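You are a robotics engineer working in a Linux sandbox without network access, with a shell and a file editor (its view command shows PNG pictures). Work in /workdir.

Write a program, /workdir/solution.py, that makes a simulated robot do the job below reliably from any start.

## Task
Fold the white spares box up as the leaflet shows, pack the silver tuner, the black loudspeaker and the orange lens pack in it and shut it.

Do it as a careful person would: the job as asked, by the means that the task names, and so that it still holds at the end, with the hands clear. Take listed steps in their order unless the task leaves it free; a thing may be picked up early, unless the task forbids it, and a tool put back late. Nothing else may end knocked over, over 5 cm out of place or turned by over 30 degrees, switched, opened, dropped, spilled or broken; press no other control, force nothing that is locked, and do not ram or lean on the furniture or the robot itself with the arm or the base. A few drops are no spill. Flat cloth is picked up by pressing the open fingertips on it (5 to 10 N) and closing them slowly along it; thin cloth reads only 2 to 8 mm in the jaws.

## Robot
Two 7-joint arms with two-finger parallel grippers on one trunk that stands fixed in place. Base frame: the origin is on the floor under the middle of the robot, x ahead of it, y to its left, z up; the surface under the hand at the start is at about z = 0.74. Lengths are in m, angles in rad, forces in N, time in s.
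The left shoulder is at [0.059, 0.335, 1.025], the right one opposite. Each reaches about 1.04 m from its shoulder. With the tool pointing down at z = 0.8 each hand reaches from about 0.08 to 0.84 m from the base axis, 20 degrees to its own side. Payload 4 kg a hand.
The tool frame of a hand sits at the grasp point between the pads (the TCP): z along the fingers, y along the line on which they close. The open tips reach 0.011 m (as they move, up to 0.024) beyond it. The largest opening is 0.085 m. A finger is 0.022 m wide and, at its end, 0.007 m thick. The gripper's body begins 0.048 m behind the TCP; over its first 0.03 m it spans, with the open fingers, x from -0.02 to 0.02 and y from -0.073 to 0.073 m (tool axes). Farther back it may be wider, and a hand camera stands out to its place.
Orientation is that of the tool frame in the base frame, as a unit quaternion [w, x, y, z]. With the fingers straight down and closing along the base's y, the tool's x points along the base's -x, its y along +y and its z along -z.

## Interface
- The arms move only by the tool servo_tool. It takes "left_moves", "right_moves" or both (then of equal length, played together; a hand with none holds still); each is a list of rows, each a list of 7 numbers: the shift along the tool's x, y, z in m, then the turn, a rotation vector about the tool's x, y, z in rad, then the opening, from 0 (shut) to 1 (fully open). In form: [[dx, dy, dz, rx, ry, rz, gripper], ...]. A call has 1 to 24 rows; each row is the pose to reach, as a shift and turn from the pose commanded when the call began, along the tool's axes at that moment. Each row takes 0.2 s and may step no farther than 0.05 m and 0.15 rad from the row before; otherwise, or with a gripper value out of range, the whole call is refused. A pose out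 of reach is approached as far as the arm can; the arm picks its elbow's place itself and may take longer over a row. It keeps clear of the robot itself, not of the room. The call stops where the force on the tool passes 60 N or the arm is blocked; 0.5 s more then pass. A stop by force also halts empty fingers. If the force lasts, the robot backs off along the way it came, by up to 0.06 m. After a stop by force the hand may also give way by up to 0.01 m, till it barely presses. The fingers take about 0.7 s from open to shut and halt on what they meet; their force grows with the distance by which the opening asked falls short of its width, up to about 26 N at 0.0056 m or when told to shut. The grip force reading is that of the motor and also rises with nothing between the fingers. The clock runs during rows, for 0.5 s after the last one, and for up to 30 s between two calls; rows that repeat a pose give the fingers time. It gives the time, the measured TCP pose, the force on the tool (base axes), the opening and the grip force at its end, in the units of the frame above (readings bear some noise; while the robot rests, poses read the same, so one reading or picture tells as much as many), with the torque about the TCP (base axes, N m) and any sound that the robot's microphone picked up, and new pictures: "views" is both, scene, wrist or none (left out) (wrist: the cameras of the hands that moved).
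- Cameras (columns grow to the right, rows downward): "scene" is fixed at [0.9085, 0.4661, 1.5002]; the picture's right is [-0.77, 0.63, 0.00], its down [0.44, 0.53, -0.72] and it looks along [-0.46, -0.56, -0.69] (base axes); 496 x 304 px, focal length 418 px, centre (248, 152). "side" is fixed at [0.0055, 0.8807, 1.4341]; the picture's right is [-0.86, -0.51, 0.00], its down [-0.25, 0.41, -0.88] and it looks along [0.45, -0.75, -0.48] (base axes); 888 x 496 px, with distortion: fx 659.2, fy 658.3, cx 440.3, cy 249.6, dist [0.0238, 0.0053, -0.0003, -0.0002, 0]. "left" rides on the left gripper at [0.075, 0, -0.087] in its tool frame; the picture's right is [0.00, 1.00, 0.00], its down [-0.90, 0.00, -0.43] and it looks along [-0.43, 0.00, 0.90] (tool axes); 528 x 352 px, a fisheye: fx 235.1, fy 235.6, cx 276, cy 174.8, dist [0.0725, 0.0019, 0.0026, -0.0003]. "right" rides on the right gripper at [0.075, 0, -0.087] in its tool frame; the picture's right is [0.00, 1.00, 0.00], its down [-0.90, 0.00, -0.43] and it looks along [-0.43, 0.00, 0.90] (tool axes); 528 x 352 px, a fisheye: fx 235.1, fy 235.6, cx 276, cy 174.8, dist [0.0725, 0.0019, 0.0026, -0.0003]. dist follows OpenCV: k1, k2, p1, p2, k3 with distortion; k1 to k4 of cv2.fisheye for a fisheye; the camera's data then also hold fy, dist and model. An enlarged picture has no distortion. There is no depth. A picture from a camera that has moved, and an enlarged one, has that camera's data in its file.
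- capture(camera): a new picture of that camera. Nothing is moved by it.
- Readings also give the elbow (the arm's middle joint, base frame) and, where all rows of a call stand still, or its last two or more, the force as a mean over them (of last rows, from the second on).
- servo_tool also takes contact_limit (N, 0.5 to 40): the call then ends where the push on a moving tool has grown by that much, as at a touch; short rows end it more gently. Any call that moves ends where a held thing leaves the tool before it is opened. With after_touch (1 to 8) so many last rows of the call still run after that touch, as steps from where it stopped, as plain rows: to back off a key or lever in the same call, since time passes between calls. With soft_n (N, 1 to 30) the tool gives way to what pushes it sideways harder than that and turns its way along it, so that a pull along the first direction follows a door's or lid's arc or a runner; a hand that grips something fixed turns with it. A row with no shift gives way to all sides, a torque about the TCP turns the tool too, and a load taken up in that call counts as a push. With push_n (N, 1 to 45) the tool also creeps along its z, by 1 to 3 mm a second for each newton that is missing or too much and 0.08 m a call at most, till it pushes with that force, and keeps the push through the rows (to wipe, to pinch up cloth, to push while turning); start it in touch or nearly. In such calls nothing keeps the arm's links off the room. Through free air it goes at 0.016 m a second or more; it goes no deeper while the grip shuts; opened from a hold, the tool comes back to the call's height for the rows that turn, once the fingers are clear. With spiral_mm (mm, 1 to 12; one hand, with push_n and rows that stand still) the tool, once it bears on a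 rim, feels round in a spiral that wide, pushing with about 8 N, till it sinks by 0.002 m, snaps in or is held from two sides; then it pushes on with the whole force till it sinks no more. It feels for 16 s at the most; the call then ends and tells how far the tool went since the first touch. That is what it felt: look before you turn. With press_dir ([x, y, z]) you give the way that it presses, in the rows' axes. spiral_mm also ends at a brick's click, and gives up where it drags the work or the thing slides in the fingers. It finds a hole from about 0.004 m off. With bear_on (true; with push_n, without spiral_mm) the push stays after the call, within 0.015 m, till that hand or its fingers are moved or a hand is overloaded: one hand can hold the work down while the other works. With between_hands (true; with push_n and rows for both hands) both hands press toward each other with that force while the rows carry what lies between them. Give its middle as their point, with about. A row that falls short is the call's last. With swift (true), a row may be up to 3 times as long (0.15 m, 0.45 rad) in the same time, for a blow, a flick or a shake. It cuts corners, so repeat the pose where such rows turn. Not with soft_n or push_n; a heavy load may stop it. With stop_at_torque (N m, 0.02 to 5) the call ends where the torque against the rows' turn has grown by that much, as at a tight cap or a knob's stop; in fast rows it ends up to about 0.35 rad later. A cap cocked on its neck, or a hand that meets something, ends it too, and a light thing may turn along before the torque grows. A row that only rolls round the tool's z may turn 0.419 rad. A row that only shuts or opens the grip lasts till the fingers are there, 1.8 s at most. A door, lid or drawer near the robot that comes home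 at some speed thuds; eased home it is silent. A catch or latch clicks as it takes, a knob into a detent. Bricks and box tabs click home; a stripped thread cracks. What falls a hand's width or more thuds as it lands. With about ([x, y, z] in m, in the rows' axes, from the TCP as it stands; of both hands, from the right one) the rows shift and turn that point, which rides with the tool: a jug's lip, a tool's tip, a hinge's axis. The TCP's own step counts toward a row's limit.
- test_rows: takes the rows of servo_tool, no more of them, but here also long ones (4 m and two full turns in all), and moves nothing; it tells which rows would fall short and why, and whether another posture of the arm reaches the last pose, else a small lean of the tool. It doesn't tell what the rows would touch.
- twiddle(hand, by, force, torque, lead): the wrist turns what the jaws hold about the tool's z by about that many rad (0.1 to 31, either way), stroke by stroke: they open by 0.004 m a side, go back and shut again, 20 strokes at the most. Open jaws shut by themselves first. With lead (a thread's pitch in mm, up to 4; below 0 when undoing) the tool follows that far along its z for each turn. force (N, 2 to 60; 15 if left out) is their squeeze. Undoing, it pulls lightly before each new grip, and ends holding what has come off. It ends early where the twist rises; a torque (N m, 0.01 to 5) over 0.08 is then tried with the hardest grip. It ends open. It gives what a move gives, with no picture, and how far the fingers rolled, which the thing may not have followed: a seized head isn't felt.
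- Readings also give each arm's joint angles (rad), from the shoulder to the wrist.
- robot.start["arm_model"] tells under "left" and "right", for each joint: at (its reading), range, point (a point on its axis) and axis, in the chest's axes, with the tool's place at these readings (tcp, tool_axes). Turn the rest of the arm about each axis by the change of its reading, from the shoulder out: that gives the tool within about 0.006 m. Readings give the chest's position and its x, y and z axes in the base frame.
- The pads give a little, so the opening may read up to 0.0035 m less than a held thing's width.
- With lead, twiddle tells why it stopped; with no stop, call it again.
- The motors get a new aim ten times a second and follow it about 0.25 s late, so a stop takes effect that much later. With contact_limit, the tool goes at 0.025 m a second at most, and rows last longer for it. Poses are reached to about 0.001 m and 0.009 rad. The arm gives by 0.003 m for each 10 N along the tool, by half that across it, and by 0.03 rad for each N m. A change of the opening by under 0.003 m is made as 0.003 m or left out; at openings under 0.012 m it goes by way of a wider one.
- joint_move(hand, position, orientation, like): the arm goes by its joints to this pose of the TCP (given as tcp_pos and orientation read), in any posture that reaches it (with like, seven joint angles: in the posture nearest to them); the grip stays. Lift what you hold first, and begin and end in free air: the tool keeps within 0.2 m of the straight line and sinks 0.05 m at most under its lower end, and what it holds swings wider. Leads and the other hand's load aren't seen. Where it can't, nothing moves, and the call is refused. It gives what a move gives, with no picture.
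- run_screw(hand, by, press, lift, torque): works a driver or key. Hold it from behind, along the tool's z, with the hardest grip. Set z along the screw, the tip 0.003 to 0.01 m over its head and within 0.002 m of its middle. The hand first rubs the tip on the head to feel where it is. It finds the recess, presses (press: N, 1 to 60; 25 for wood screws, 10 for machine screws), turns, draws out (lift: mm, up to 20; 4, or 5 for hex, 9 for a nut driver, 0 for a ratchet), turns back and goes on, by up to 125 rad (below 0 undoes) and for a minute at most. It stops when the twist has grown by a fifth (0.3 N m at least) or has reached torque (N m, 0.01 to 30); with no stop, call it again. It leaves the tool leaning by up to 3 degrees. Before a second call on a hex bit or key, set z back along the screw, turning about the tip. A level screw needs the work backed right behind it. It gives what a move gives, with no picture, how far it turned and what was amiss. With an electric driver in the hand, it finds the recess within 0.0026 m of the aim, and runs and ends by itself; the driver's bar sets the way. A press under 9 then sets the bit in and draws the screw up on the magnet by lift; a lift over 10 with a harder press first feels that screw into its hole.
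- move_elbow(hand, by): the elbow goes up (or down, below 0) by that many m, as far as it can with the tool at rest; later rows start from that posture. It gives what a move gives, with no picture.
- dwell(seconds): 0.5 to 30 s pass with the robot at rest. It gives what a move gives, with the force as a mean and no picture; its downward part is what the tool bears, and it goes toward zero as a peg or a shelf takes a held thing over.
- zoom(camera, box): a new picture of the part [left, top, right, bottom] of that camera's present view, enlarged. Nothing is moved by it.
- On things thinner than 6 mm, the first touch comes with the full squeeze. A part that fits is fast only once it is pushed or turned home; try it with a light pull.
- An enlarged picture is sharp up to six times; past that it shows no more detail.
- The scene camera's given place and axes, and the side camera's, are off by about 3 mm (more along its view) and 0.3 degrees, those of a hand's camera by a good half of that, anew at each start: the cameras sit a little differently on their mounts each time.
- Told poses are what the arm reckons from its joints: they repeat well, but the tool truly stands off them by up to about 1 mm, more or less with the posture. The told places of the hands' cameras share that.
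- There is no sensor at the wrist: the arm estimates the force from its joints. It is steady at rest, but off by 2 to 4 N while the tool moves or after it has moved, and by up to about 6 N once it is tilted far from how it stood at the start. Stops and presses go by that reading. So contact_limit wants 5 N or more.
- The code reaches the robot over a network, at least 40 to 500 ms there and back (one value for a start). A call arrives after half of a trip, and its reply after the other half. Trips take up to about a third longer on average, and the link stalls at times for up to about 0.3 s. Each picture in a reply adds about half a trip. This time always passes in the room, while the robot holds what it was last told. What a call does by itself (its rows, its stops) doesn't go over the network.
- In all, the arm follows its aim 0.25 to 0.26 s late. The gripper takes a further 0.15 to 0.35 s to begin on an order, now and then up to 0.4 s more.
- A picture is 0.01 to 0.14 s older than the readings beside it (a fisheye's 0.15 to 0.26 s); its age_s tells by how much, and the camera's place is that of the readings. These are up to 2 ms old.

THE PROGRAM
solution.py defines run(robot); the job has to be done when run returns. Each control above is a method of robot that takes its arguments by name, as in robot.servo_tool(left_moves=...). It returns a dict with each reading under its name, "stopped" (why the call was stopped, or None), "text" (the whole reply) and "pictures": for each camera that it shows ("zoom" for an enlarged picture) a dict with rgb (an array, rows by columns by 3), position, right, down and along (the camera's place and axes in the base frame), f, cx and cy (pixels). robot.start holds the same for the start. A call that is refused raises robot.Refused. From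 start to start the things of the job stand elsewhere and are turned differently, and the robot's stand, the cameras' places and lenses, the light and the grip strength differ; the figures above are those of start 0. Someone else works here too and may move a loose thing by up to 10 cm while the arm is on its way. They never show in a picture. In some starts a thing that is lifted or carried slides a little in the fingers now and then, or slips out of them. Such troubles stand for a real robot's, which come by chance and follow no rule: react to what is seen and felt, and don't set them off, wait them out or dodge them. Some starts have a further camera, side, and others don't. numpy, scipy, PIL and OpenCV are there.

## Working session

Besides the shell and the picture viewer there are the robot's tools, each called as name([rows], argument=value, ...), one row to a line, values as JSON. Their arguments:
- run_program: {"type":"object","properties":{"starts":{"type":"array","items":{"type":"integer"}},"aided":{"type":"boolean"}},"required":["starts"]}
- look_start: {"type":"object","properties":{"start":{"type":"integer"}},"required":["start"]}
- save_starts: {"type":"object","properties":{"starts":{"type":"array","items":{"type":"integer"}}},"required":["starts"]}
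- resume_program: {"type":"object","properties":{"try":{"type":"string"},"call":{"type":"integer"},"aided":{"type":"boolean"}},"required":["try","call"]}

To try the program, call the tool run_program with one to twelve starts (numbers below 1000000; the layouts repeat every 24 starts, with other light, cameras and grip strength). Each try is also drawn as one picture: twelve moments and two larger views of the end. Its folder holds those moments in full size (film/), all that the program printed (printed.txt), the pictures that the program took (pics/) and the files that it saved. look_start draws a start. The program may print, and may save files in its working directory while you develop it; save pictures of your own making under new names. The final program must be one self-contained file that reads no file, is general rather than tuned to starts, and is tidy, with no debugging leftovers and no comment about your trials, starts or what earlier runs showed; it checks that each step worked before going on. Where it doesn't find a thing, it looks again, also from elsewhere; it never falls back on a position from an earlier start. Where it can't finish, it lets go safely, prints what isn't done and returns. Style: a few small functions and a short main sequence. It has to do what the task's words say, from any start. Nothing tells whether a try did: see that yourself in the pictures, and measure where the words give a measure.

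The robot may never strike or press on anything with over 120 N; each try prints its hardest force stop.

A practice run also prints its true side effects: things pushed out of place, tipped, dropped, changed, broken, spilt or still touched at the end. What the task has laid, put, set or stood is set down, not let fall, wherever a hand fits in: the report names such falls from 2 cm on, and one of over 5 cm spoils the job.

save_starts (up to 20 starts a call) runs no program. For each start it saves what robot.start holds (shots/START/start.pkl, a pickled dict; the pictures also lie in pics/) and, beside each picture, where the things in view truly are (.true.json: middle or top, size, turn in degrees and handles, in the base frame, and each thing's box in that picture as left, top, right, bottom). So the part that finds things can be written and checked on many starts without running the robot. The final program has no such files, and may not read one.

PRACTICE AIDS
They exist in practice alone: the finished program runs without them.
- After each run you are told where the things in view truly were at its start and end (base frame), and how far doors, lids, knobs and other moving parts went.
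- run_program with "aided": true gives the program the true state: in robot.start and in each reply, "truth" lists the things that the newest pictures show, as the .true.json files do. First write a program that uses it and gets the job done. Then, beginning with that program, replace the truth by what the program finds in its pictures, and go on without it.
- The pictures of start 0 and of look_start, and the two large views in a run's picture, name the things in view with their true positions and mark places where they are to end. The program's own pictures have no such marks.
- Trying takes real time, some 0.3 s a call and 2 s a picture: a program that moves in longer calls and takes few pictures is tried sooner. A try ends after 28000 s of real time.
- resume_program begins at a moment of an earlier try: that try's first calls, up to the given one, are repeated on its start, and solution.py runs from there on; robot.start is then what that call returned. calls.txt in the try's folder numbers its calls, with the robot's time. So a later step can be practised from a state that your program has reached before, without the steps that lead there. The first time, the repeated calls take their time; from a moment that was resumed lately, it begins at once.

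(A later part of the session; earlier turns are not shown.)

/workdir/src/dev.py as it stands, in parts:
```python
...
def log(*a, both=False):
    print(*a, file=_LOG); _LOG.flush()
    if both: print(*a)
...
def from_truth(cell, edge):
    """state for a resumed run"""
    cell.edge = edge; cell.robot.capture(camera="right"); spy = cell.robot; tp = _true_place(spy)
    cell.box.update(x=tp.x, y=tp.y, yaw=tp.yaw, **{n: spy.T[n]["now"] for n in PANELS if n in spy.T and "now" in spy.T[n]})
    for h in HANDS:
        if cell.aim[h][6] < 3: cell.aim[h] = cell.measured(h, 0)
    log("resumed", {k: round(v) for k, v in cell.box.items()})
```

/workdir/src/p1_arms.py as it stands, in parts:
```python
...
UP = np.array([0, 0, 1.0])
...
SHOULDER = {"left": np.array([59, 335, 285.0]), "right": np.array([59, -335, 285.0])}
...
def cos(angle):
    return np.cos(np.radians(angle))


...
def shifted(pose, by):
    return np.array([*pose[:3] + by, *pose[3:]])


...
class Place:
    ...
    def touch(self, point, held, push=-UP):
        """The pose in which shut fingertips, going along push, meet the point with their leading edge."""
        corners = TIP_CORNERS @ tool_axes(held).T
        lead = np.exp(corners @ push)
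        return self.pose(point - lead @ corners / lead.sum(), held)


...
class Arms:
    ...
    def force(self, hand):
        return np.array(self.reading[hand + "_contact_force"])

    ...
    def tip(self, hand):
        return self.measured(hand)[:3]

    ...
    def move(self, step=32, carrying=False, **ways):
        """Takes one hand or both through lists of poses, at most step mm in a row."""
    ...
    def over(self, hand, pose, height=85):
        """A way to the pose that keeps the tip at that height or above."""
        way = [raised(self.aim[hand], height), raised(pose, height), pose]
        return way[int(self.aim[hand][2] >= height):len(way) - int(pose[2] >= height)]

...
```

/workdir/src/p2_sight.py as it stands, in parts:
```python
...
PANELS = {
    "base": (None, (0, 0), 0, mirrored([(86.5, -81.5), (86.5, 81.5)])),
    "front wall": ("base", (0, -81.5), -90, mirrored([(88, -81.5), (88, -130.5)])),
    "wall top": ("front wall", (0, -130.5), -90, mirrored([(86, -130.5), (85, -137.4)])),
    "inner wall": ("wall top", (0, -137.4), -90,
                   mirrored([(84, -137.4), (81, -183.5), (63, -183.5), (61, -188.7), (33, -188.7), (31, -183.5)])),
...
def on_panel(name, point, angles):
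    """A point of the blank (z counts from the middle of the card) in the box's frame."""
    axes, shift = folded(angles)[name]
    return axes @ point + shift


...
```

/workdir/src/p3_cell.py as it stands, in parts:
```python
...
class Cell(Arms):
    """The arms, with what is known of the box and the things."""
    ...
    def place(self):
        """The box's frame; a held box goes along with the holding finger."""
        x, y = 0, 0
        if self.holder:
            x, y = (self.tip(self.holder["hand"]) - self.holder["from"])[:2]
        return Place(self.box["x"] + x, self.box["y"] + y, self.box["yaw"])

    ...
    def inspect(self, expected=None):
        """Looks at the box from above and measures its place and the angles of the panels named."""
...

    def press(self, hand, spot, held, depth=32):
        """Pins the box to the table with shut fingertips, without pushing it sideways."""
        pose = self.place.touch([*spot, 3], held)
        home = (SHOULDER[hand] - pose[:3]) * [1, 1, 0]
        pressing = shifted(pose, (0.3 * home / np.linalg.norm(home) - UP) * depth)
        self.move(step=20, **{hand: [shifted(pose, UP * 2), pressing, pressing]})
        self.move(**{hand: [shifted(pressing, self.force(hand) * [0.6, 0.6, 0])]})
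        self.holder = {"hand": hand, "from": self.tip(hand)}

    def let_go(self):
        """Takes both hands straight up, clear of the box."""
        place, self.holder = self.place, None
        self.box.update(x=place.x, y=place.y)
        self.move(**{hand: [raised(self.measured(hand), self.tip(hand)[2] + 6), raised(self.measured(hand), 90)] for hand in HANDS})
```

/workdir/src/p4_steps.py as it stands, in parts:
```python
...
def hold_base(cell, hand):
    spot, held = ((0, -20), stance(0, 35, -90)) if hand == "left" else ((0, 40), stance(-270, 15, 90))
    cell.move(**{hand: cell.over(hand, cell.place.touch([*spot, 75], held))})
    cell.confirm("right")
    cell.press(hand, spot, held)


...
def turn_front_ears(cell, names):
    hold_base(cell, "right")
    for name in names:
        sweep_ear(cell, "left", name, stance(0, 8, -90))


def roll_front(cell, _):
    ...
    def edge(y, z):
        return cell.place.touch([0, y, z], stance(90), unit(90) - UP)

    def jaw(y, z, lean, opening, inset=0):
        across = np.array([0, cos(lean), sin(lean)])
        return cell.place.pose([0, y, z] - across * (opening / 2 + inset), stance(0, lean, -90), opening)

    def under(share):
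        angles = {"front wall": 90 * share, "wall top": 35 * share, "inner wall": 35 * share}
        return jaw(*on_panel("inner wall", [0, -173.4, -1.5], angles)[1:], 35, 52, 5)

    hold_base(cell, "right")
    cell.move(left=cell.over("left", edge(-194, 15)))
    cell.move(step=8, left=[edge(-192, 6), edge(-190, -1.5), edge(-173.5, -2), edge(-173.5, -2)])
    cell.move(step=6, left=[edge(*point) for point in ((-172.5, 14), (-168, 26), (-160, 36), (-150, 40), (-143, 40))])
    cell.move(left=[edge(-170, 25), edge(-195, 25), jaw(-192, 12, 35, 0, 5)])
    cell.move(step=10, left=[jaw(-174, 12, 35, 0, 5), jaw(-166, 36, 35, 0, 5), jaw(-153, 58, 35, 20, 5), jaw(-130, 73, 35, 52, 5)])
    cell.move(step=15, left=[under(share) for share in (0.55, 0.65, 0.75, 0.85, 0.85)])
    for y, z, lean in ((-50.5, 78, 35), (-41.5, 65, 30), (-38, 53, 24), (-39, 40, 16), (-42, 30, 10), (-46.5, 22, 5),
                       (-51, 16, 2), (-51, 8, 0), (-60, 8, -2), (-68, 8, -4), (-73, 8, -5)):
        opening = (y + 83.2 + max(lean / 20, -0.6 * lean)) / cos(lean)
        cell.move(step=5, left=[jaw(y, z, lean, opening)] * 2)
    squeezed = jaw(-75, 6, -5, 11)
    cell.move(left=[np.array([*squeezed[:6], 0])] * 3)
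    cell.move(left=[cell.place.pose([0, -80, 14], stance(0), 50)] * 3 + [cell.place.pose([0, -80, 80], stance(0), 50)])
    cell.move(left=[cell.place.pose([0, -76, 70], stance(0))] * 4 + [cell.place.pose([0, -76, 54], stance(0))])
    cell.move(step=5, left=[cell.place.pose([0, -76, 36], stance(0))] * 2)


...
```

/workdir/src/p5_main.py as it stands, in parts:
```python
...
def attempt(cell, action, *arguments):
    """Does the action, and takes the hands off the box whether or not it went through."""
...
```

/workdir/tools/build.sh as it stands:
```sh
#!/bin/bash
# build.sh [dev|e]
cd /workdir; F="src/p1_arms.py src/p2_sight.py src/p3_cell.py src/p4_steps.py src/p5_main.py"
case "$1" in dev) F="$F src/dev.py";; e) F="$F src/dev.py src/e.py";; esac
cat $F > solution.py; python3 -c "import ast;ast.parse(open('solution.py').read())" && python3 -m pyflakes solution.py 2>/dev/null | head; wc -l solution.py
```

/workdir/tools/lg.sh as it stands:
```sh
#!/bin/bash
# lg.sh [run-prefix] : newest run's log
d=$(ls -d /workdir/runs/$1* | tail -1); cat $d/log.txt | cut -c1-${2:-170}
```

```bash
cd /workdir && sh tools/lg.sh
```

```text
resumed {'base': 0, 'front wall': 0, 'wall top': 0, 'inner wall': 0, 'back wall': 0, 'lid': 0, 'flap': 0, 'near side': 0, 'near front ear': 0, 'near back ear': 0, 'near w
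[2] 57s hold_base:695: L[1,-15,79]F[0,1,-2]w0 R[27,70,220]F[0,1,0]w0 box[0,0,2]y-0t0 
[3] FIT confirm:500 q0.80 at 563.2,-172.9,180.2 err 1.0,0.5,0.0 
[4] 60s press:566: L[2,-15,4]F[3,-1,33]w0 R[28,69,221]F[0,2,1]w0 box[0,1,1]y-0t0 
[5] 61s press:567: L[2,-15,4]F[1,1,32]w0 R[28,69,221]F[0,2,1]w0 box[0,1,1]y-0t0 
[6] 64s fold:638: L[2,-15,4]F[1,1,32]w0 R[162,12,4]F[0,1,1]w0 box[0,1,1]y-0t0 
[7] 65s crack:658: L[2,-15,4]F[1,1,33]w0 R[153,11,-1]F[0,1,2]w0 box[0,1,1]y-0t0 
[8] 67s crack:661: L[2,-15,4]F[-7,4,30]w0 R[146,12,0]F[17,-1,11]w0 box[0,0,1]y-0t0 
[9] 69s crack:668: L[2,-15,4]F[-9,5,28]w0 R[134,13,31]F[21,3,11]w0 box[-1,0,1]y1t0 NS=40 
[10] 71s crack:670: L[2,-15,4]F[1,1,32]w0 R[154,12,7]F[-1,1,0]w0 box[-1,0,1]y1t0 NS=16 
[11] 75s fold:642: L[2,-15,4]F[0,1,32]w0 R[67,5,28]F[8,3,10]w0 box[-1,0,1]y1t0 NBE=-9 NFE=-9 NS=140 
[12] 76s seek:204: L[2,-15,4]F[0,1,32]w0 R[64,5,26]F[9,4,10]w0 box[-1,0,1]y1t0 NBE=-21 NFE=-21 NS=144 
[13] 78s seek:204: L[2,-15,4]F[0,1,32]w0 R[64,5,24]F[9,6,9]w0 box[-1,0,1]y1t0 NBE=-28 NFE=-28 NS=147 
[14] 79s seek:204: L[2,-15,4]F[0,1,32]w0 R[64,5,24]F[8,6,8]w0 box[-1,0,1]y1t0 
[15] 85s fold:647: L[2,-15,4]F[0,1,31]w0 R[63,5,24]F[7,6,7]w0 box[-1,0,1]y1t0 
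[16] 86s fold:648: L[2,-15,4]F[1,1,32]w0 R[106,5,72]F[0,1,1]w0 box[0,0,1]y1t0 NBE=-13 NFE=-12 NS=87 
[17] 90s fold:638: L[2,-15,4]F[0,1,32]w0 R[-163,11,4]F[0,2,1]w0 box[-1,0,1]y1t0 
[18] 92s crack:658: L[2,-15,4]F[0,1,32]w0 R[-153,12,-1]F[-2,2,2]w0 box[-1,0,1]y1t0 
[19] 93s crack:661: L[2,-15,4]F[11,-2,35]w0 R[-147,13,4]F[-18,0,0]w0 box[0,0,1]y1t0 FS=5 
[20] 94s crack:661: L[2,-15,4]F[11,-2,35]w0 R[-148,13,1]F[-17,1,1]w0 box[0,0,1]y1t0 FS=1 
[21] 95s crack:661: L[2,-15,4]F[11,-2,35]w0 R[-147,13,0]F[-18,1,2]w0 box[0,0,1]y1t0 
[22] 97s crack:668: L[2,-15,4]F[11,-2,35]w0 R[-126,13,35]F[-8,2,4]w0 box[0,0,1]y1t0 FS=58 
[23] 99s crack:670: L[2,-15,4]F[1,1,32]w0 R[-156,12,7]F[-1,1,0]w0 box[0,0,1]y1t0 FS=26 
[24] 103s fold:642: L[2,-15,4]F[1,1,32]w0 R[-70,6,31]F[-4,2,7]w0 box[0,0,1]y1t0 FFE=-3 FBE=-3 FS=136 
[25] 104s seek:204: L[2,-15,4]F[1,1,32]w0 R[-67,6,28]F[-5,4,12]w0 box[0,0,1]y1t0 FFE=-14 FBE=-14 FS=142 
[26] 106s seek:204: L[2,-15,4]F[1,1,32]w0 R[-66,5,26]F[-5,8,13]w0 box[0,0,1]y1t0 FFE=-22 FBE=-22 FS=145 
[27] 107s seek:204: L[2,-15,4]F[1,1,32]w0 R[-66,5,25]F[-5,8,11]w0 box[0,0,1]y1t0 FFE=-28 FBE=-28 FS=146 
[28] 113s fold:647: L[2,-15,4]F[2,0,32]w0 R[-65,4,24]F[-5,7,11]w0 box[-1,0,1]y1t0 
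[29] 114s fold:648: L[2,-15,4]F[2,1,32]w0 R[-109,4,72]F[0,1,2]w0 box[-1,0,1]y1t0 FFE=-12 FBE=-12 FS=87 
[30] 117s let_go:574: L[3,-16,90]F[0,0,-3]w0 R[-109,6,89]F[1,1,1]w0 box[1,-1,2]y1t0 
[31] 120s inspect:487: L[0,-271,151]F[0,0,-2]w0 R[25,70,220]F[1,1,1]w0 box[1,-1,2]y1t0 
[32] FIT inspect:489 q0.72 at 564.0,-172.0,180.4 err 1.8,0.2,-0.3 NS 84(87) FS 86(87) NFE -10(-12) NBE -10(-12) FFE -8(-12) FBE -10(-12) 
[33] 124s hold_base:695: L[1,-14,80]F[0,-1,-3]w0 R[26,71,219]F[0,2,1]w0 box[2,0,2]y1t0 
[34] FIT confirm:500 q0.72 at 564.5,-172.0,180.4 err 2.3,0.2,-0.3 
[35] 127s press:566: L[2,-16,4]F[3,-3,33]w0 R[26,71,220]F[0,2,1]w0 box[2,0,1]y1t0 
[36] 128s press:567: L[2,-16,4]F[0,1,32]w0 R[26,71,220]F[0,2,1]w0 box[2,0,1]y1t0 
[37] 131s sweep_ear:688: L[2,-16,4]F[1,1,32]w0 R[134,73,10]F[-1,2,2]w0 box[2,0,1]y1t0 
[38] 135s sweep_ear:689: L[2,-16,4]F[1,0,32]w0 R[67,46,10]F[-2,2,1]w0 box[2,0,1]y1t0 NBE=165 NS=82 
[39] 137s sweep_ear:690: L[2,-16,4]F[1,1,32]w0 R[46,92,80]F[-1,2,0]w0 box[2,0,1]y1t0 NBE=86 
[40] 140s sweep_ear:688: L[2,-16,4]F[0,1,32]w0 R[-136,73,11]F[0,1,1]w0 box[2,0,1]y1t0 
[41] 144s sweep_ear:689: L[2,-16,4]F[0,1,32]w0 R[-68,45,9]F[2,0,0]w0 box[2,0,1]y1t0 FBE=171 FS=83 
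[42] 147s sweep_ear:690: L[2,-16,4]F[1,1,32]w0 R[-47,91,80]F[0,2,0]w0 box[2,0,1]y1t0 FBE=89 
[43] 149s let_go:574: L[3,-17,90]F[-1,0,-3]w0 R[-47,93,90]F[0,1,0]w0 box[3,-1,1]y1t0 
[44] 152s inspect:487: L[0,-271,151]F[1,-1,-3]w0 R[25,71,220]F[-1,1,1]w0 box[3,-1,1]y1t0 
[45] FIT inspect:489 q0.69 at 562.7,-170.5,180.7 err 1.5,0.5,-0.0 NBE 82(86) FBE 74(89) 
[46] 157s hold_base:695: L[-3,-269,151]F[1,0,-3]w0 R[0,30,76]F[0,1,2]w0 box[2,0,1]y0t0 
[47] FIT confirm:500 q0.64 at 562.2,-170.0,180.7 err 1.0,1.0,-0.0 
[48] 160s press:566: L[-2,-269,151]F[1,0,-4]w0 R[1,32,4]F[6,2,55]w0 box[2,0,1]y0t0 
[49] 161s press:567: L[-2,-269,151]F[1,0,-4]w0 R[1,32,4]F[1,0,53]w0 box[2,0,1]y0t0 
[50] 164s sweep_ear:688: L[135,-72,11]F[0,0,-2]w0 R[1,32,4]F[1,0,53]w0 box[2,0,1]y0t0 
[51] 169s sweep_ear:689: L[68,-44,10]F[-1,0,-2]w0 R[1,32,4]F[1,0,53]w0 box[2,0,1]y0t0 NFE=168 
[52] 171s sweep_ear:690: L[47,-91,81]F[-2,1,-2]w0 R[1,32,4]F[1,0,53]w0 box[2,0,1]y0t0 NFE=90 
[53] 174s sweep_ear:688: L[-135,-72,11]F[2,0,0]w0 R[1,32,4]F[1,0,53]w0 box[2,0,1]y0t0 
[54] 178s sweep_ear:689: L[-66,-44,10]F[1,-1,-2]w0 R[1,32,4]F[1,0,53]w0 box[2,0,1]y0t0 FFE=168 
[55] 180s sweep_ear:690: L[-45,-91,81]F[0,1,-3]w0 R[1,32,4]F[1,0,53]w0 box[2,0,1]y0t0 FFE=87 
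[56] 182s let_go:574: L[-44,-91,90]F[1,-1,-3]w0 R[1,34,90]F[0,1,1]w0 box[3,1,1]y0t0 
[57] 186s inspect:487: L[-1,-270,150]F[-1,1,-3]w0 R[25,70,220]F[0,1,0]w0 box[3,1,1]y0t0 
[58] FIT inspect:489 q0.74 at 560.8,-171.5,180.7 err 1.2,0.3,-0.2 NFE 87(90) FFE 87(87) 
```

```bash
cd /workdir && python3 - <<'E'
p='src/p3_cell.py'; s=open(p).read()
old=s[s.index("    def press(self, hand"):s.index("    def let_go(self)")]
new='''    def press(self, hand, spot, held, force=32):
        """Pins the box to the table with shut fingertips, without pushing it sideways."""
        pose = self.place.touch([*spot, 3], held)
        home = (SHOULDER[hand] - pose[:3]) * [1, 1, 0]
        dive = (0.3 * home / np.linalg.norm(home) - UP) * 19
        self.move(step=20, **{hand: [shifted(pose, UP * 2), shifted(pose, dive), shifted(pose, dive)]})
        felt = self.force(hand)
        self.move(**{hand: [shifted(pose, (dive + felt * [0.6, 0.6, 0]) * np.clip(force / max(felt[2], 1), 0.8, 2))] * 2})
        self.holder = {"hand": hand, "from": self.tip(hand)}

'''
s=s.replace(old,new); open(p,'w').write(s)
E
cat > src/e.py <<'E'
def run(robot):
    cell = Cell(robot); from_truth(cell, 400); cell.mounting["right"] = np.array([0.45, -0.32, 1.6])
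    cell.inspect()
    attempt(cell, roll_front, None)
    log(cell.sounds)
    cell.box.update({"front wall": 90, "wall top": 88, "inner wall": 90, **{n: 90 for n in PANELS if "ear" in n.split() or "side" in n}})
    cell.inspect({"front wall": 90, "wall top": 88, "inner wall": 90})
E
sh tools/build.sh e
```

```text
955 solution.py
```

resume_program(try="071_start1", call=85, aided=true)

```text
start 1: the program ran to its end; ended at 249 s after 32 calls; force stops 0; side effects: none; picture: runs/072_start1/film.png
truly, at the start (base frame, m): white spares box middle [0.618, -0.093, 0.741], turned 133.0 degrees; silver tuner middle [0.617, 0.163, 0.748], turned 37.0 degrees; white spares box inside top [0.617, -0.094, 0.743], turned 133.0 degrees; black loudspeaker middle [0.713, 0.167, 0.749], turned 62.0 degrees; orange lens pack middle [0.5, 0.091, 0.75], turned -46.0 degrees; black panel frame middle [0.516, 0.415, 0.744], turned -90.0 degrees; white spares box right front ear middle [0.622, 0.062, 0.741], turned to -0.0 degrees (shut 90.0, open 0.0); white spares box right back ear middle [0.465, -0.083, 0.741], turned to 0.0 degrees (shut 90.0, open 0.0); white spares box right lid wing middle [0.395, -0.162, 0.741], turned to 0.0 degrees (shut 90.0, open 0.0); white spares box right side middle [0.543, -0.011, 0.741], turned to 0.0 degrees (shut 90.0, open 0.0); white spares box back wall middle [0.54, -0.165, 0.741], turned to -0.0 degrees (shut 90.0, open 0.0); white spares box lid middle [0.466, -0.234, 0.741], turned to 0.0 degrees (shut 90.0, open 0.0); small diffuser middle [0.696, 0.405, 0.761], turned -90.0 degrees; white spares box lid flap middle [0.396, -0.299, 0.741], turned to 0.0 degrees (shut 90.0, open 0.0); white spares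 box left lid wing middle [0.533, -0.31, 0.741], turned to 0.0 degrees (shut 90.0, open 0.0); white spares box left back ear middle [0.616, -0.246, 0.741], turned to 0.0 degrees (shut 90.0, open 0.0)
truly, at the end (base frame, m): white spares box middle [0.561, -0.172, 0.741], turned -179.0 degrees; silver tuner middle [0.617, 0.163, 0.748], turned 37.0 degrees; white spares box inside top [0.561, -0.174, 0.743], turned -179.0 degrees; black loudspeaker middle [0.713, 0.167, 0.749], turned 62.0 degrees; orange lens pack middle [0.5, 0.091, 0.75], turned -46.0 degrees; white spares box wall top middle [0.559, -0.059, 0.783], turned to 28.2 degrees (shut 90.0, open 0.0); white spares box inner wall middle [0.559, -0.08, 0.798], turned to 71.4 degrees (shut 90.0, open 0.0); white spares box right back ear middle [0.502, -0.253, 0.767], turned to 86.2 degrees (shut 90.0, open 0.0); white spares box left back ear middle [0.622, -0.25, 0.767], turned to 88.6 degrees (shut 90.0, open 0.0); white spares box front wall middle [0.559, -0.075, 0.761], turned to 51.2 degrees (shut 90.0, open 0.0); white spares box back wall middle [0.562, -0.279, 0.742], turned to 0.2 degrees (shut 90.0, open 0.0); white spares box right side middle [0.473, -0.174, 0.766], turned to 87.4 degrees (shut 90.0, open 0.0); white spares box left front ear middle [0.618, -0.092, 0.767], turned to 87.0 degrees (shut 90.0, open 0.0); white spares box right front ear middle [0.501, -0.095, 0.767], turned to 90.1 degrees (shut 90.0, open 0.0); white spares box left side middle [0.648, -0.171, 0.766], turned to 87.4 degrees (shut 90.0, open 0.0); white spares box lid middle [0.564, -0.38, 0.742], turned to -0.2 degrees (shut 90.0, open 0.0)
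truly, parts that move: white spares box right front ear turns from 90 (shut) to 0 (open) degrees: -0 at the start, -27.9 to 167.7 on the way, 90.1 at the end; white spares box right back ear turns from 90 (shut) to 0 (open) degrees: 0 at the start, -27.9 to 165.2 on the way, 86.2 at the end; white spares box right lid wing turns from 90 (shut) to 0 (open) degrees: 0 at the start, 0 to 0.1 on the way, 0.1 at the end; white spares box right side turns from 90 (shut) to 0 (open) degrees: 0 at the start, 0 to 146.8 on the way, 87.4 at the end; white spares box back wall turns from 90 (shut) to 0 (open) degrees: -0 at the start, -0 to 0.3 on the way, 0.2 at the end; white spares box lid turns from 90 (shut) to 0 (open) degrees: 0 at the start, -0.3 to 0 on the way, -0.2 at the end; white spares box lid flap turns from 90 (shut) to 0 (open) degrees: 0 at the start, 0 to 0 on the way, 0 at the end; white spares box left lid wing turns from 90 (shut) to 0 (open) degrees: 0 at the start, 0 to 0.1 on the way, 0.1 at the end
```

```bash
cd /workdir && sh tools/lg.sh; tail -3 runs/071_start1/calls.txt | cut -c1-150
```

```text
resumed {'base': 0, 'front wall': 0, 'wall top': 0, 'inner wall': 0, 'back wall': 0, 'lid': 0, 'flap': 0, 'near side': 83, 'near front ear': 90, 'near back ear': 86, 'nea
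[2] 188s inspect:487: L[0,-270,151]F[-1,-1,-3]w0 R[26,70,220]F[0,0,1]w0 box[0,0,1]y0t0 NBE=86 FBE=89 NS=83 FFE=87 NFE=90 FS=82 
[3] FIT inspect:489 q0.75 at 560.6,-171.3,180.8 err 1.0,0.5,0.0 
[4] 193s hold_base:696: L[1,-269,151]F[-1,0,-4]w0 R[1,29,77]F[0,2,1]w0 box[1,1,1]y0t0 
[5] FIT confirm:500 q0.73 at 560.1,-171.3,180.8 err 0.5,0.5,0.0 
[6] 196s press:566: L[1,-270,151]F[-1,-1,-3]w0 R[1,30,5]F[3,1,32]w0 box[1,1,1]y0t0 
[7] 198s press:568: L[1,-270,151]F[-1,-1,-3]w0 R[1,30,5]F[1,0,31]w0 box[1,1,1]y0t0 
[8] 201s roll_front:733: L[0,-205,16]F[-1,-2,-3]w0 R[1,30,5]F[1,1,32]w0 box[1,1,1]y0t0 
[9] 203s roll_front:734: L[-1,-195,0]F[3,-14,4]w0 R[1,30,5]F[1,1,31]w0 box[1,0,1]y0t0 
[10] 206s roll_front:735: L[-1,-158,42]F[-1,-5,-2]w0 R[1,30,4]F[1,2,32]w0 box[1,0,1]y0t0 IW=45 WT=29 FW=4 
[11] 210s roll_front:736: L[0,-196,11]F[1,1,-2]w0 R[1,30,4]F[1,2,32]w0 box[1,0,1]y0t0 IW=20 WT=12 FW=1 
[12] 213s roll_front:737: L[0,-156,57]F[1,-1,-2]w52 R[1,30,4]F[1,2,32]w0 box[1,0,1]y0t0 IW=37 WT=25 FW=27 
[13] 216s roll_front:738: L[0,-92,67]F[1,-1,0]w53 R[1,30,4]F[1,2,32]w0 box[1,0,1]y0t0 IW=43 WT=29 FW=67 
[14] 218s roll_front:742: L[0,-68,68]F[2,1,-1]w42 R[1,30,4]F[1,2,32]w0 box[1,0,1]y0t0 IW=37 WT=25 FW=84 
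[15] 219s roll_front:742: L[-1,-63,56]F[3,0,2]w51 R[1,30,4]F[1,2,32]w0 box[1,0,1]y0t0 IW=44 WT=29 FW=90 FFE=92 
[16] 221s roll_front:742: L[-1,-60,46]F[-1,0,2]w51 R[1,30,4]F[1,2,32]w0 box[1,0,1]y0t0 IW=55 WT=35 FFE=94 NFE=94 
[17] 222s roll_front:742: L[-1,-61,36]F[1,-1,2]w47 R[1,30,4]F[1,2,32]w0 box[1,0,1]y0t0 IW=72 WT=37 
[18] 224s roll_front:742: L[-1,-62,32]F[2,0,5]w43 R[1,30,4]F[1,2,32]w0 box[1,0,1]y0t0 IW=85 WT=34 
[19] 225s roll_front:742: L[-1,-63,28]F[1,-1,6]w39 R[1,30,4]F[1,2,32]w0 box[1,0,1]y0t0 IW=95 FFE=92 NFE=92 
[20] 227s roll_front:742: L[-1,-66,23]F[3,-1,6]w33 R[1,30,4]F[1,2,32]w0 box[1,0,1]y0t0 IW=105 NS=85 FS=85 
   > stopped in row 3 (left hand): the held thing left the tool; the commanded pose is now the measured one
[22] 230s roll_front:742: L[-1,-67,12]F[0,-1,1]w33 R[1,30,4]F[1,3,34]w0 box[1,-1,1]y0t0 IW=112 FFE=90 NFE=90 
[23] 231s roll_front:742: L[0,-70,9]F[-2,3,-4]w30 R[1,30,4]F[2,3,34]w0 box[1,-1,1]y0t0 IW=118 
[24] 233s roll_front:742: L[0,-75,6]F[-2,3,-7]w22 R[1,30,4]F[1,3,34]w0 box[1,0,1]y0t0 IW=124 WT=40 NS=87 FS=87 
[25] 235s roll_front:742: L[1,-78,6]F[-4,3,-5]w16 R[1,30,5]F[1,3,34]w0 box[2,0,1]y0t0 WT=51 
[26] 237s roll_front:744: L[0,-80,6]F[1,0,-1]w11 R[1,30,5]F[1,2,34]w0 box[1,-1,1]y0t0 IW=121 WT=58 
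[27] 239s roll_front:745: L[0,-80,81]F[-1,-2,-2]w50 R[1,30,5]F[0,2,33]w0 box[1,-1,1]y0t0 IW=71 WT=28 FW=52 FFE=87 NFE=88 
[28] 241s roll_front:746: L[1,-76,54]F[-1,0,0]w0 R[1,30,5]F[1,2,34]w0 box[1,-1,1]y0t0 IW=87 WT=33 FW=50 
[29] 243s roll_front:747: L[0,-74,51]F[5,-4,18]w0 R[1,30,5]F[0,3,33]w0 box[1,-1,1]y0t0 IW=90 NS=90 FW=52 FFE=92 NFE=94 FS=90 
[30] 245s let_go:575: L[0,-73,90]F[0,-2,-3]w0 R[1,29,90]F[-1,2,1]w0 box[1,-1,1]y0t0 IW=71 WT=28 NS=87 FFE=87 NFE=90 FS=87 

[31] 248s inspect:487: L[1,-269,151]F[1,0,-3]w0 R[25,90,218]F[0,1,0]w0 box[1,-1,1]y0t0 
[32] FIT inspect:489 q0.72 at 562.1,-172.0,180.7 err 1.3,0.4,-0.1 FW 46(51) WT 37(28) IW 76(71) 
83 182.2 s servo_tool
84 185.6 s servo_tool
85 186.0 s capture
```

```bash
cd /workdir && for r in 034 035 036; do echo == $r; cat runs/${r}_start0/printed.txt | cut -c1-200; done; ls runs/035_start0; grep -n "def front" -A45 runs/035_start0/*.py | tail -80
```

```text
== 034
[4] 125s in: L[0.1, -193.9, -0.4] F[3, -12, 4] R[-1.4, 28.9, 4.7] F[7, 2, 32] box[-1, 0, 1] y-178 t0 LFE=90 LBE=89 RBE=87 LS=85 RS=86 RFE=89 
[5] 128s up: L[-1.8, -157.2, 48.8] F[3, -7, 12] R[-2.4, 29.8, 4.4] F[6, 2, 31] box[-2, 1, 1] y-179 t0 WT=53 IW=22 
[6] 129s rel: L[0.8, -205.8, 25.4] F[0, 1, -1] R[-2.5, 29.8, 4.4] F[6, 3, 32] box[-2, 1, 1] y-179 t0 WT=23 IW=7 
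[8] 134s lift: L[19.5, -154.0, 53.4] F[-1, -2, -2] R[-2.7, 29.8, 4.4] F[6, 2, 32] box[-2, 1, 1] y-178 t0 FW=22 WT=48 IW=16 
[9] 136s raise: L[20.5, -93.7, 64.3] F[-3, -1, -1] R[-2.7, 29.8, 4.4] F[6, 2, 31] box[-2, 1, 1] y-178 t0 FW=62 WT=59 
[10] 139s roll-53 w39/39.3 0.3: L[20.3, -69.3, 61.2] F[-3, -2, 4] R[-2.8, 29.7, 4.4] F[6, 2, 31] box[-2, 1, 1] y-178 t0 FW=88 WT=50 IW=13 
[11] 140s roll-49 w41/42.9 1.2: L[20.5, -66.5, 49.2] F[-3, 0, 2] R[-2.8, 29.7, 4.4] F[6, 2, 32] box[-2, 1, 1] y-178 t0 LFE=94 WT=65 RFE=93 IW=17 
[12] 141s roll-48 w39/39.3 1.3: L[20.7, -64.6, 41.5] F[-2, 1, 3] R[-2.9, 29.7, 4.4] F[6, 2, 32] box[-2, 1, 1] y-178 t0 LS=88 RS=88 WT=82 IW=18 
[13] 142s roll-50 w35/35.6 0.7: L[20.9, -65.4, 34.4] F[-1, 0, 5] R[-2.9, 29.7, 4.4] F[6, 2, 32] box[-2, 1, 1] y-178 t0 LFE=92 LS=90 RS=90 FW=90 WT=98 IW=20 
[14] 144s roll-56 w28/26.8 2.2: L[20.8, -67.7, 28.1] F[0, 2, 7] R[-2.9, 29.7, 4.4] F[5, 2, 31] box[-2, 1, 1] y-178 t0 WT=98 IW=42 
[15] 145s roll-65 w18/20.3 6.1: L[21.0, -71.0, 23.7] F[-1, 3, 7] R[-3.1, 29.8, 4.5] F[5, 2, 32] box[-2, 1, 1] y-178 t0 LFE=91 WT=98 RFE=91 IW=60 
[16] 147s roll-70 w13/20.0 23.8: L[21.1, -71.3, 23.7] F[0, 4, 10] R[-3.1, 29.7, 4.5] F[5, 2, 31] box[-2, 1, 1] y-178 t0 WT=97 IW=61 
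[17] 148s roll-72.5 w11/20.0 22.8: L[21.1, -71.6, 23.7] F[0, 5, 13] R[-3.1, 29.7, 4.5] F[5, 2, 31] box[-2, 1, 1] y-178 t0 WT=97 IW=62 
[18] 149s pinch w20.0 f23 [88.7, 96.9, 62.2]: L[21.0, -71.7, 23.7] F[0, 6, 12] R[-3.1, 29.7, 4.5] F[5, 2, 31] box[-2, 1, 1] y-178 t0 
[19] 152s open w52.0 f1 [86.7, 86.7, 47.2]: L[22.5, -71.3, 27.5] F[2, 3, 0] R[-3.2, 29.7, 4.5] F[5, 2, 31] box[-3, 1, 1] y-178 t0 FW=87 WT=87 IW=47 
== 035
[4] 125s in: L[0.2, -193.9, -0.4] F[3, -12, 4] R[-1.1, 29.1, 4.7] F[7, 2, 32] box[-1, 0, 1] y-178 t0 LFE=90 LBE=89 RBE=87 LS=85 RS=86 RFE=89 
[5] 128s up: L[-1.5, -156.2, 47.9] F[2, -6, 10] R[-1.9, 29.8, 4.4] F[6, 3, 32] box[-2, 1, 1] y-179 t0 WT=34 IW=44 
[6] 129s rel: L[1.4, -205.8, 25.5] F[0, 1, -1] R[-1.9, 29.9, 4.4] F[6, 3, 33] box[-2, 1, 1] y-179 t0 WT=14 IW=18 
[8] 134s lift: L[0.6, -156.4, 56.2] F[0, -2, -3] R[-2.2, 29.8, 4.4] F[6, 2, 32] box[-2, 1, 1] y-179 t0 FW=24 WT=29 IW=34 
[9] 136s raise: L[0.1, -92.5, 66.1] F[-3, -2, 0] R[-2.2, 29.8, 4.4] F[6, 2, 32] box[-2, 1, 1] y-179 t0 FW=53 WT=40 IW=44 
[10] 138s roll-51 w42/42.9 0.8: L[0.1, -67.8, 70.2] F[-2, -2, 4] R[-2.3, 29.8, 4.4] F[6, 2, 32] box[-2, 1, 1] y-179 t0 FW=78 WT=34 IW=33 
[11] 140s roll-42 w50/50.4 1.4: L[0.8, -62.9, 56.6] F[-1, -1, 2] R[-2.3, 29.8, 4.4] F[6, 2, 32] box[-2, 1, 1] y-178 t0 FW=84 WT=38 IW=40 
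[12] 141s roll-38 w51/50.4 1.3: L[0.9, -60.3, 45.9] F[-1, 1, 2] R[-2.3, 29.8, 4.4] F[5, 2, 32] box[-2, 1, 1] y-178 t0 WT=48 IW=46 
[13] 142s roll-39 w47/46.3 2.0: L[0.8, -60.4, 36.7] F[0, 0, 3] R[-2.4, 29.8, 4.4] F[6, 3, 32] box[-3, 1, 1] y-178 t0 FW=86 WT=61 IW=49 
   > slip
[15] 145s roll-42 w42/43.2 1.0: L[1.0, -63.0, 27.7] F[-1, 2, 2] R[-3.0, 30.8, 4.5] F[7, 5, 35] box[-3, 1, 1] y-178 t0 LFE=92 LS=87 RS=87 FW=89 WT=73 RFE=92 IW=51 
[16] 146s roll-47 w37/37.7 1.2: L[0.7, -65.8, 20.5] F[0, 1, 2] R[-3.1, 30.8, 4.5] F[6, 5, 35] box[-3, 1, 1] y-178 t0 LFE=90 WT=86 RFE=90 IW=52 
[17] 147s roll-51 w32/33.3 1.5: L[0.8, -67.1, 14.9] F[0, 2, 1] R[-3.1, 30.7, 4.5] F[6, 5, 35] box[-3, 1, 1] y-178 t0 LS=89 RS=89 WT=92 IW=56 
[18] 148s roll-51 w32/33.3 0.4: L[0.8, -68.2, 8.5] F[0, 2, 3] R[-3.2, 30.7, 4.5] F[6, 5, 35] box[-3, 1, 1] y-178 t0 WT=96 IW=57 
[19] 149s roll-60 w24/26.8 7.7: L[1.1, -70.2, 6.4] F[-3, 10, 0] R[-3.3, 29.9, 4.5] F[6, 4, 36] box[-3, 1, 1] y-178 t0 WT=96 IW=63 
[20] 150s roll-68 w18/20.0 8.4: L[0.9, -74.9, 7.7] F[2, 7, 1] R[-3.4, 29.8, 4.5] F[5, 4, 36] box[-3, 0, 1] y-178 t0 WT=77 IW=92 
[21] 151s roll-73 w13/11.7 5.6: L[-0.1, -79.2, 8.3] F[-1, 6, 0] R[-3.9, 29.3, 4.4] F[4, 3, 35] box[-3, 0, 1] y-178 t0 WT=73 IW=107 
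[22] 152s pinch w11.2 f24 [90.5, 73.8, 106.4]: L[-0.2, -78.7, 8.2] F[1, 5, 0] R[-4.0, 29.2, 4.4] F[4, 3, 35] box[-3, 0, 1] y-178 t0 FW=90 
[23] 154s pinch w11.2 f24 [90.5, 74.0, 106.2]: L[-0.3, -78.7, 8.1] F[0, 3, 5] R[-4.1, 29.2, 4.4] F[4, 3, 35] box[-3, 0, 1] y-178 t0 
[24] 155s pinch w11.2 f24 [90.5, 74.4, 105.8]: L[-0.3, -78.7, 8.0] F[2, 2, 10] R[-4.2, 29.1, 4.4] F[4, 3, 35] box[-3, 0, 1] y-178 t0 
[25] 156s pinch w11.2 f24 [90.5, 75.0, 105.3]: L[-0.6, -78.7, 7.9] F[6, 0, 14] R[-4.2, 29.1, 4.4] F[4, 3, 34] box[-4, 0, 1] y-178 t0 WT=75 IW=105 
[26] 158s open w51.5 f0 [89.6, 76.1, 102.8]: L[-0.0, -80.8, 12.8] F[1, 2, -1] R[-4.3, 29.1, 4.4] F[4, 3, 35] box[-4, 0, 1] y-178 t0 IW=103 
== 036
[3] 163s over[89.6, 76.2, 102.7]: L[-0.0, -74.1, 65.3] F[0, 1, 0] R[2.6, 29.3, 19.4] F[-2, 0, 0] box[0, 0, 1] y-178 t0 IW=103 FW=90 WT=76 RFE=90 LFE=90 LBE=89 RBE=87 LS=90 RS=90 
[4] 164s press[89.6, 76.2, 102.7]: L[0.6, -75.0, 54.6] F[2, 1, -1] R[2.6, 29.3, 19.4] F[-2, 0, 0] box[0, 0, 1] y-178 t0 
[5] 164s press[89.5, 79.0, 100.0]: L[0.6, -74.3, 52.4] F[2, 0, 3] R[2.7, 29.3, 19.4] F[-2, 0, 0] box[0, 0, 1] y-178 t0 IW=100 WT=79 
   > heard: click, click
[6] 165s press[90.0, 80.7, 98.3]: L[0.7, -73.7, 51.9] F[2, -1, 8] R[2.7, 29.3, 19.5] F[-2, 0, 0] box[0, 0, 1] y-178 t0 IW=98 WT=81 
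[7] 166s press[90.5, 80.8, 98.3]: L[0.5, -73.4, 51.7] F[2, 0, 11] R[2.8, 29.3, 19.6] F[-2, 0, 0] box[0, 0, 1] y-178 t0 
[8] 167s press[90.5, 82.5, 96.6]: L[0.5, -73.3, 51.5] F[4, -2, 16] R[2.9, 29.1, 19.6] F[-2, 0, 0] box[0, 0, 1] y-178 t0 IW=97 WT=82 
[9] 168s press[90.5, 88.5, 90.6]: L[0.4, -73.1, 51.0] F[5, -3, 21] R[3.0, 29.1, 19.7] F[-2, 0, 0] box[0, 0, 1] y-178 t0 IW=91 WT=88 
time: 168.3
left_tcp_pos: [0.5709, -0.1454, 0.8153]
left_orientation: [0.003, -0.013, 1.0, -0.004]
left_contact_force: [-5.3, 2.6, 20.6]
left_torque: [0.16, 0.3, 0.12]
left_gripper_width: 0.0
left_grip_force: 15.0
left_joint angles: [0.588, 1.244, -0.698, 0.588, 0.661, 1.424, 2.159]
left_elbow: [0.394, 0.1149, 1.1629]
right_tcp_pos: [0.5716, -0.2542, 0.7832]
right_orientation: [-0.093, 0.711, -0.691, -0.094]
right_contact_force: [2.1, 0.1, -0.2]
right_torque: [0.09, 0.21, 0.04]
right_gripper_width: 0.0
right_grip_force: 18.5
right_joint angles: [-0.059, 0.81, -0.077, 1.602, -0.307, 0.761, -1.309]
right_elbow: [0.364, -0.3542, 1.3151]
left joints allow a turn about the tool's z of: [0.873, -5.411]
chest position: [-0.0007, 0.0003, 1.0248]
chest axes: [[1.0, 0.0, 0.0005], [0.0, 1.0, -0.0002], [-0.0005, 0.0002, 1.0]]
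[10] 170s off[89.4, 88.6, 90.5]: L[0.8, -74.3, 80.4] F[0, 0, -1] R[2.6, 29.3, 19.4] F[-2, 0, -1] box[0, -1, 2] y-178 t0 
calls.txt
film
film.png
pics
printed.txt
solution.py
```

```bash
cd /workdir
python3 - <<'E'
p='src/p4_steps.py'; s=open(p).read()
s=s.replace('''    def under(share):
        angles = {"front wall": 90 * share, "wall top": 35 * share, "inner wall": 35 * share}
        return jaw(*on_panel("inner wall", [0, -173.4, -1.5], angles)[1:], 35, 52, 5)
''','''    def under(share, along):
        angles = {"front wall": 90 * share, "wall top": 45 * share, "inner wall": 30 * share}
        return jaw(*on_panel("inner wall", [0, -137.4 - along, -1.5], angles)[1:], 35, 52, 5)
''')
s=s.replace('''[under(share) for share in (0.55, 0.65, 0.75, 0.85, 0.85)])
    for y, z, lean in ((-50.5, 78, 35), (-41.5, 65, 30), (-38, 53, 24), (-39, 40, 16), (-42, 30, 10), (-46.5, 22, 5),
                       (-51, 16, 2), (-51, 8, 0), (-60, 8, -2), (-68, 8, -4), (-73, 8, -5)):
        opening = (y + 83.2 + max(lean / 20, -0.6 * lean)) / cos(lean)
''','''[under(*point) for point in ((0.55, 30), (0.65, 25), (0.75, 20), (0.85, 17), (0.95, 17))])
    for y, z, lean in ((-63, 59, 30), (-61, 52, 25), (-59, 45, 20), (-55, 35, 14), (-52, 25, 7),
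                       (-51, 16, 2), (-51, 8, 0), (-60, 8, -2), (-68, 8, -4), (-73, 8, -5)):
        opening = (y + 83.2 + max(lean / 3, -0.6 * lean)) / cos(lean)
''')
open(p,'w').write(s)
E
sh tools/build.sh e
```

```text
955 solution.py
```

resume_program(try="071_start1", call=85, aided=true)

```text
start 1: the program crashed; ended at 250 s after 34 calls; force stops 0; side effects: none; picture: runs/073_start1/film.png
truly, at the start (base frame, m): white spares box middle [0.618, -0.093, 0.741], turned 133.0 degrees; silver tuner middle [0.617, 0.163, 0.748], turned 37.0 degrees; white spares box inside top [0.617, -0.094, 0.743], turned 133.0 degrees; black loudspeaker middle [0.713, 0.167, 0.749], turned 62.0 degrees; orange lens pack middle [0.5, 0.091, 0.75], turned -46.0 degrees; black panel frame middle [0.516, 0.415, 0.744], turned -90.0 degrees; white spares box right front ear middle [0.622, 0.062, 0.741], turned to -0.0 degrees (shut 90.0, open 0.0); white spares box right back ear middle [0.465, -0.083, 0.741], turned to 0.0 degrees (shut 90.0, open 0.0); white spares box right lid wing middle [0.395, -0.162, 0.741], turned to 0.0 degrees (shut 90.0, open 0.0); white spares box right side middle [0.543, -0.011, 0.741], turned to 0.0 degrees (shut 90.0, open 0.0); white spares box back wall middle [0.54, -0.165, 0.741], turned to -0.0 degrees (shut 90.0, open 0.0); white spares box lid middle [0.466, -0.234, 0.741], turned to 0.0 degrees (shut 90.0, open 0.0); small diffuser middle [0.696, 0.405, 0.761], turned -90.0 degrees; white spares box lid flap middle [0.396, -0.299, 0.741], turned to 0.0 degrees (shut 90.0, open 0.0); white spares box left lid wing middle [0.533, -0.31, 0.741], turned to 0.0 degrees (shut 90.0, open 0.0); white spares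 box left back ear middle [0.616, -0.246, 0.741], turned to 0.0 degrees (shut 90.0, open 0.0)
truly, at the end (base frame, m): white spares box middle [0.559, -0.173, 0.741], turned -179.0 degrees; silver tuner middle [0.617, 0.163, 0.748], turned 37.0 degrees; white spares box inside top [0.559, -0.175, 0.743], turned -179.0 degrees; black loudspeaker middle [0.713, 0.167, 0.749], turned 62.0 degrees; orange lens pack middle [0.5, 0.091, 0.75], turned -46.0 degrees; white spares box inner wall middle [0.557, -0.015, 0.757], turned to 6.6 degrees (shut 90.0, open 0.0); white spares box right back ear middle [0.498, -0.254, 0.769], turned to 86.2 degrees (shut 90.0, open 0.0); white spares box wall top middle [0.557, -0.039, 0.743], turned to 23.1 degrees (shut 90.0, open 0.0); white spares box left back ear middle [0.622, -0.251, 0.769], turned to 88.6 degrees (shut 90.0, open 0.0); white spares box front wall middle [0.558, -0.067, 0.742], turned to 0.3 degrees (shut 90.0, open 0.0); white spares box right side middle [0.469, -0.174, 0.766], turned to 82.7 degrees (shut 90.0, open 0.0); white spares box back wall middle [0.56, -0.279, 0.742], turned to 0.0 degrees (shut 90.0, open 0.0); white spares box left front ear middle [0.619, -0.093, 0.77], turned to 86.9 degrees (shut 90.0, open 0.0); white spares box right front ear middle [0.497, -0.096, 0.77], turned to 90.0 degrees (shut 90.0, open 0.0); white spares box left side middle [0.649, -0.172, 0.766], turned to 82.5 degrees (shut 90.0, open 0.0); white spares box lid middle [0.562, -0.38, 0.742], turned to -0.1 degrees (shut 90.0, open 0.0)
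truly, parts that move: white spares box right front ear turns from 90 (shut) to 0 (open) degrees: -0 at the start, -0 to 90.1 on the way, 90 at the end; white spares box right back ear turns from 90 (shut) to 0 (open) degrees: 0 at the start, 0 to 86.2 on the way, 86.2 at the end; white spares box right lid wing turns from 90 (shut) to 0 (open) degrees: 0 at the start, 0 to 0 on the way, 0 at the end; white spares box right side turns from 90 (shut) to 0 (open) degrees: 0 at the start, 0 to 82.7 on the way, 82.7 at the end; white spares box back wall turns from 90 (shut) to 0 (open) degrees: -0 at the start, -0 to 0.3 on the way, 0 at the end; white spares box lid turns from 90 (shut) to 0 (open) degrees: 0 at the start, -0.3 to 0 on the way, -0.1 at the end; white spares box lid flap turns from 90 (shut) to 0 (open) degrees: 0 at the start, 0 to 0 on the way, 0 at the end; white spares box left lid wing turns from 90 (shut) to 0 (open) degrees: 0 at the start, 0 to 0 on the way, 0 at the end
Traceback (most recent call last):
  File "solution.py", line 955, in run
    cell.inspect({"front wall": 90, "wall top": 88, "inner wall": 90})
    ~~~~~~~~~~~~^^^^^^^^^^^^^^^^^^^^^^^^^^^^^^^^^^^^^^^^^^^^^^^^^^^^^^
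  File "solution.py", line 496, in inspect
    raise Unfinished("the box cannot be made out")
<run_path>.Unfinished: the box cannot be made out
```

```bash
cd /workdir && sh tools/lg.sh | tail -n +9
```

```text
[9] 203s roll_front:734: L[-1,-195,0]F[3,-14,3]w0 R[2,30,5]F[1,1,32]w0 box[0,1,1]y0t0 
[10] 206s roll_front:735: L[-2,-157,42]F[-1,-5,-2]w0 R[2,30,4]F[0,2,32]w0 box[1,1,1]y0t0 IW=20 WT=53 FW=4 
[11] 210s roll_front:736: L[-1,-196,12]F[1,1,-3]w0 R[2,30,4]F[0,2,32]w0 box[1,1,1]y0t0 IW=7 WT=24 FW=1 
[12] 213s roll_front:737: L[-1,-156,57]F[2,1,-2]w52 R[2,30,4]F[0,2,32]w0 box[1,1,1]y0t0 
[13] 215s roll_front:738: L[-1,-92,47]F[0,2,-3]w52 R[2,30,4]F[0,2,31]w0 box[1,1,1]y0t0 
[14] 217s roll_front:742: L[0,-78,50]F[1,2,-2]w35 R[2,30,4]F[0,2,32]w0 box[1,1,1]y0t0 
[15] 219s roll_front:742: L[-1,-76,45]F[0,2,-2]w35 R[2,30,4]F[0,2,32]w0 box[1,1,1]y0t0 
[16] 220s roll_front:742: L[-1,-75,40]F[1,-1,-1]w32 R[2,30,4]F[0,2,32]w0 box[1,1,1]y0t0 
[17] 222s roll_front:742: L[-1,-72,31]F[1,1,-1]w35 R[2,30,4]F[0,2,32]w0 box[1,1,1]y0t0 
[18] 224s roll_front:742: L[-1,-69,23]F[1,0,-2]w35 R[2,30,4]F[0,2,32]w0 box[1,1,1]y0t0 
[19] 225s roll_front:742: L[-1,-67,16]F[1,-2,-3]w32 R[2,30,4]F[0,2,32]w0 box[1,1,1]y0t0 
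[20] 227s roll_front:742: L[-1,-67,9]F[2,-2,-4]w32 R[2,30,4]F[0,2,32]w0 box[1,1,1]y0t0 
[21] 228s roll_front:742: L[-1,-72,9]F[0,-1,-2]w24 R[2,30,4]F[0,2,32]w0 box[1,1,1]y0t0 
[22] 230s roll_front:742: L[-1,-77,9]F[0,-1,-2]w18 R[2,30,4]F[0,2,32]w0 box[1,1,1]y0t0 
[23] 231s roll_front:742: L[-1,-79,9]F[0,-1,-2]w13 R[2,30,4]F[0,2,32]w0 box[1,1,1]y0t0 
[24] 233s roll_front:744: L[-1,-81,7]F[0,0,-3]w0 R[2,30,4]F[0,2,32]w0 box[1,1,1]y0t0 
[25] 235s roll_front:745: L[0,-81,80]F[0,0,-3]w50 R[2,30,4]F[0,1,32]w0 box[1,1,1]y0t0 
[26] 237s roll_front:746: L[-1,-76,55]F[0,-1,-2]w0 R[2,30,4]F[1,1,33]w0 box[1,1,1]y0t0 
[27] 238s roll_front:747: L[-1,-76,36]F[0,-1,-1]w0 R[2,30,4]F[0,1,32]w0 box[1,1,1]y0t0 
[28] 240s let_go:575: L[-2,-77,90]F[0,-1,-2]w0 R[3,30,90]F[0,0,0]w0 box[2,1,1]y0t0 

[29] 245s inspect:487: L[0,-270,151]F[1,-2,-4]w0 R[26,90,220]F[-1,1,0]w0 box[2,1,1]y0t0 
[30] FIT inspect:489 q0.50 at 559.8,-172.2,180.8 err 1.0,0.8,0.2 FW 30(0) WT 4(23) IW 150(7) 
[31] 247s inspect:487: L[0,-270,151]F[-1,-2,-3]w0 R[25,90,220]F[-1,1,0]w0 box[-1,1,1]y0t0 
[32] FIT inspect:489 q0.50 at 559.5,-172.0,180.8 err 0.7,1.0,0.2 FW 30(0) WT 4(23) IW 150(7) 
[33] 249s inspect:487: L[0,-270,151]F[-1,-1,-3]w0 R[25,90,220]F[-1,1,0]w0 box[-1,1,1]y0t0 
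[34] FIT inspect:489 q0.50 at 559.5,-172.0,180.8 err 0.7,1.0,0.2 FW 30(0) WT 4(23) IW 150(7) 
```

```bash
cd /workdir && python3 - <<'E'
p='src/p4_steps.py'; s=open(p).read()
a=s.index("    def under(share, along):"); b=s.index('    hold_base(cell, "right")\n    cell.move(left=cell.over("left", edge')
s=s[:a]+s[b:]
a=s.index("    cell.move(left=[edge(-170, 25)"); b=s.index("    for y, z, lean in")
s=s[:a]+'''    cell.move(left=[edge(-170, 25), edge(-195, 25), jaw(-192, 10, 35, 0, 5)])
    cell.move(step=10, left=[jaw(y, z, 35, opening, 5) for y, z, opening in (
        (-160, 10, 0), (-152, 24, 0), (-141, 46, 0), (-118, 64, 30), (-94, 70, 52), (-76, 68, 52), (-66, 65, 52))])
'''+s[b:]
open(p,'w').write(s)
E
sed -i 's/    cell.inspect({"front wall": 90, "wall top": 88, "inner wall": 90})//' src/e.py; sh tools/build.sh e
```

```text
951 solution.py
```

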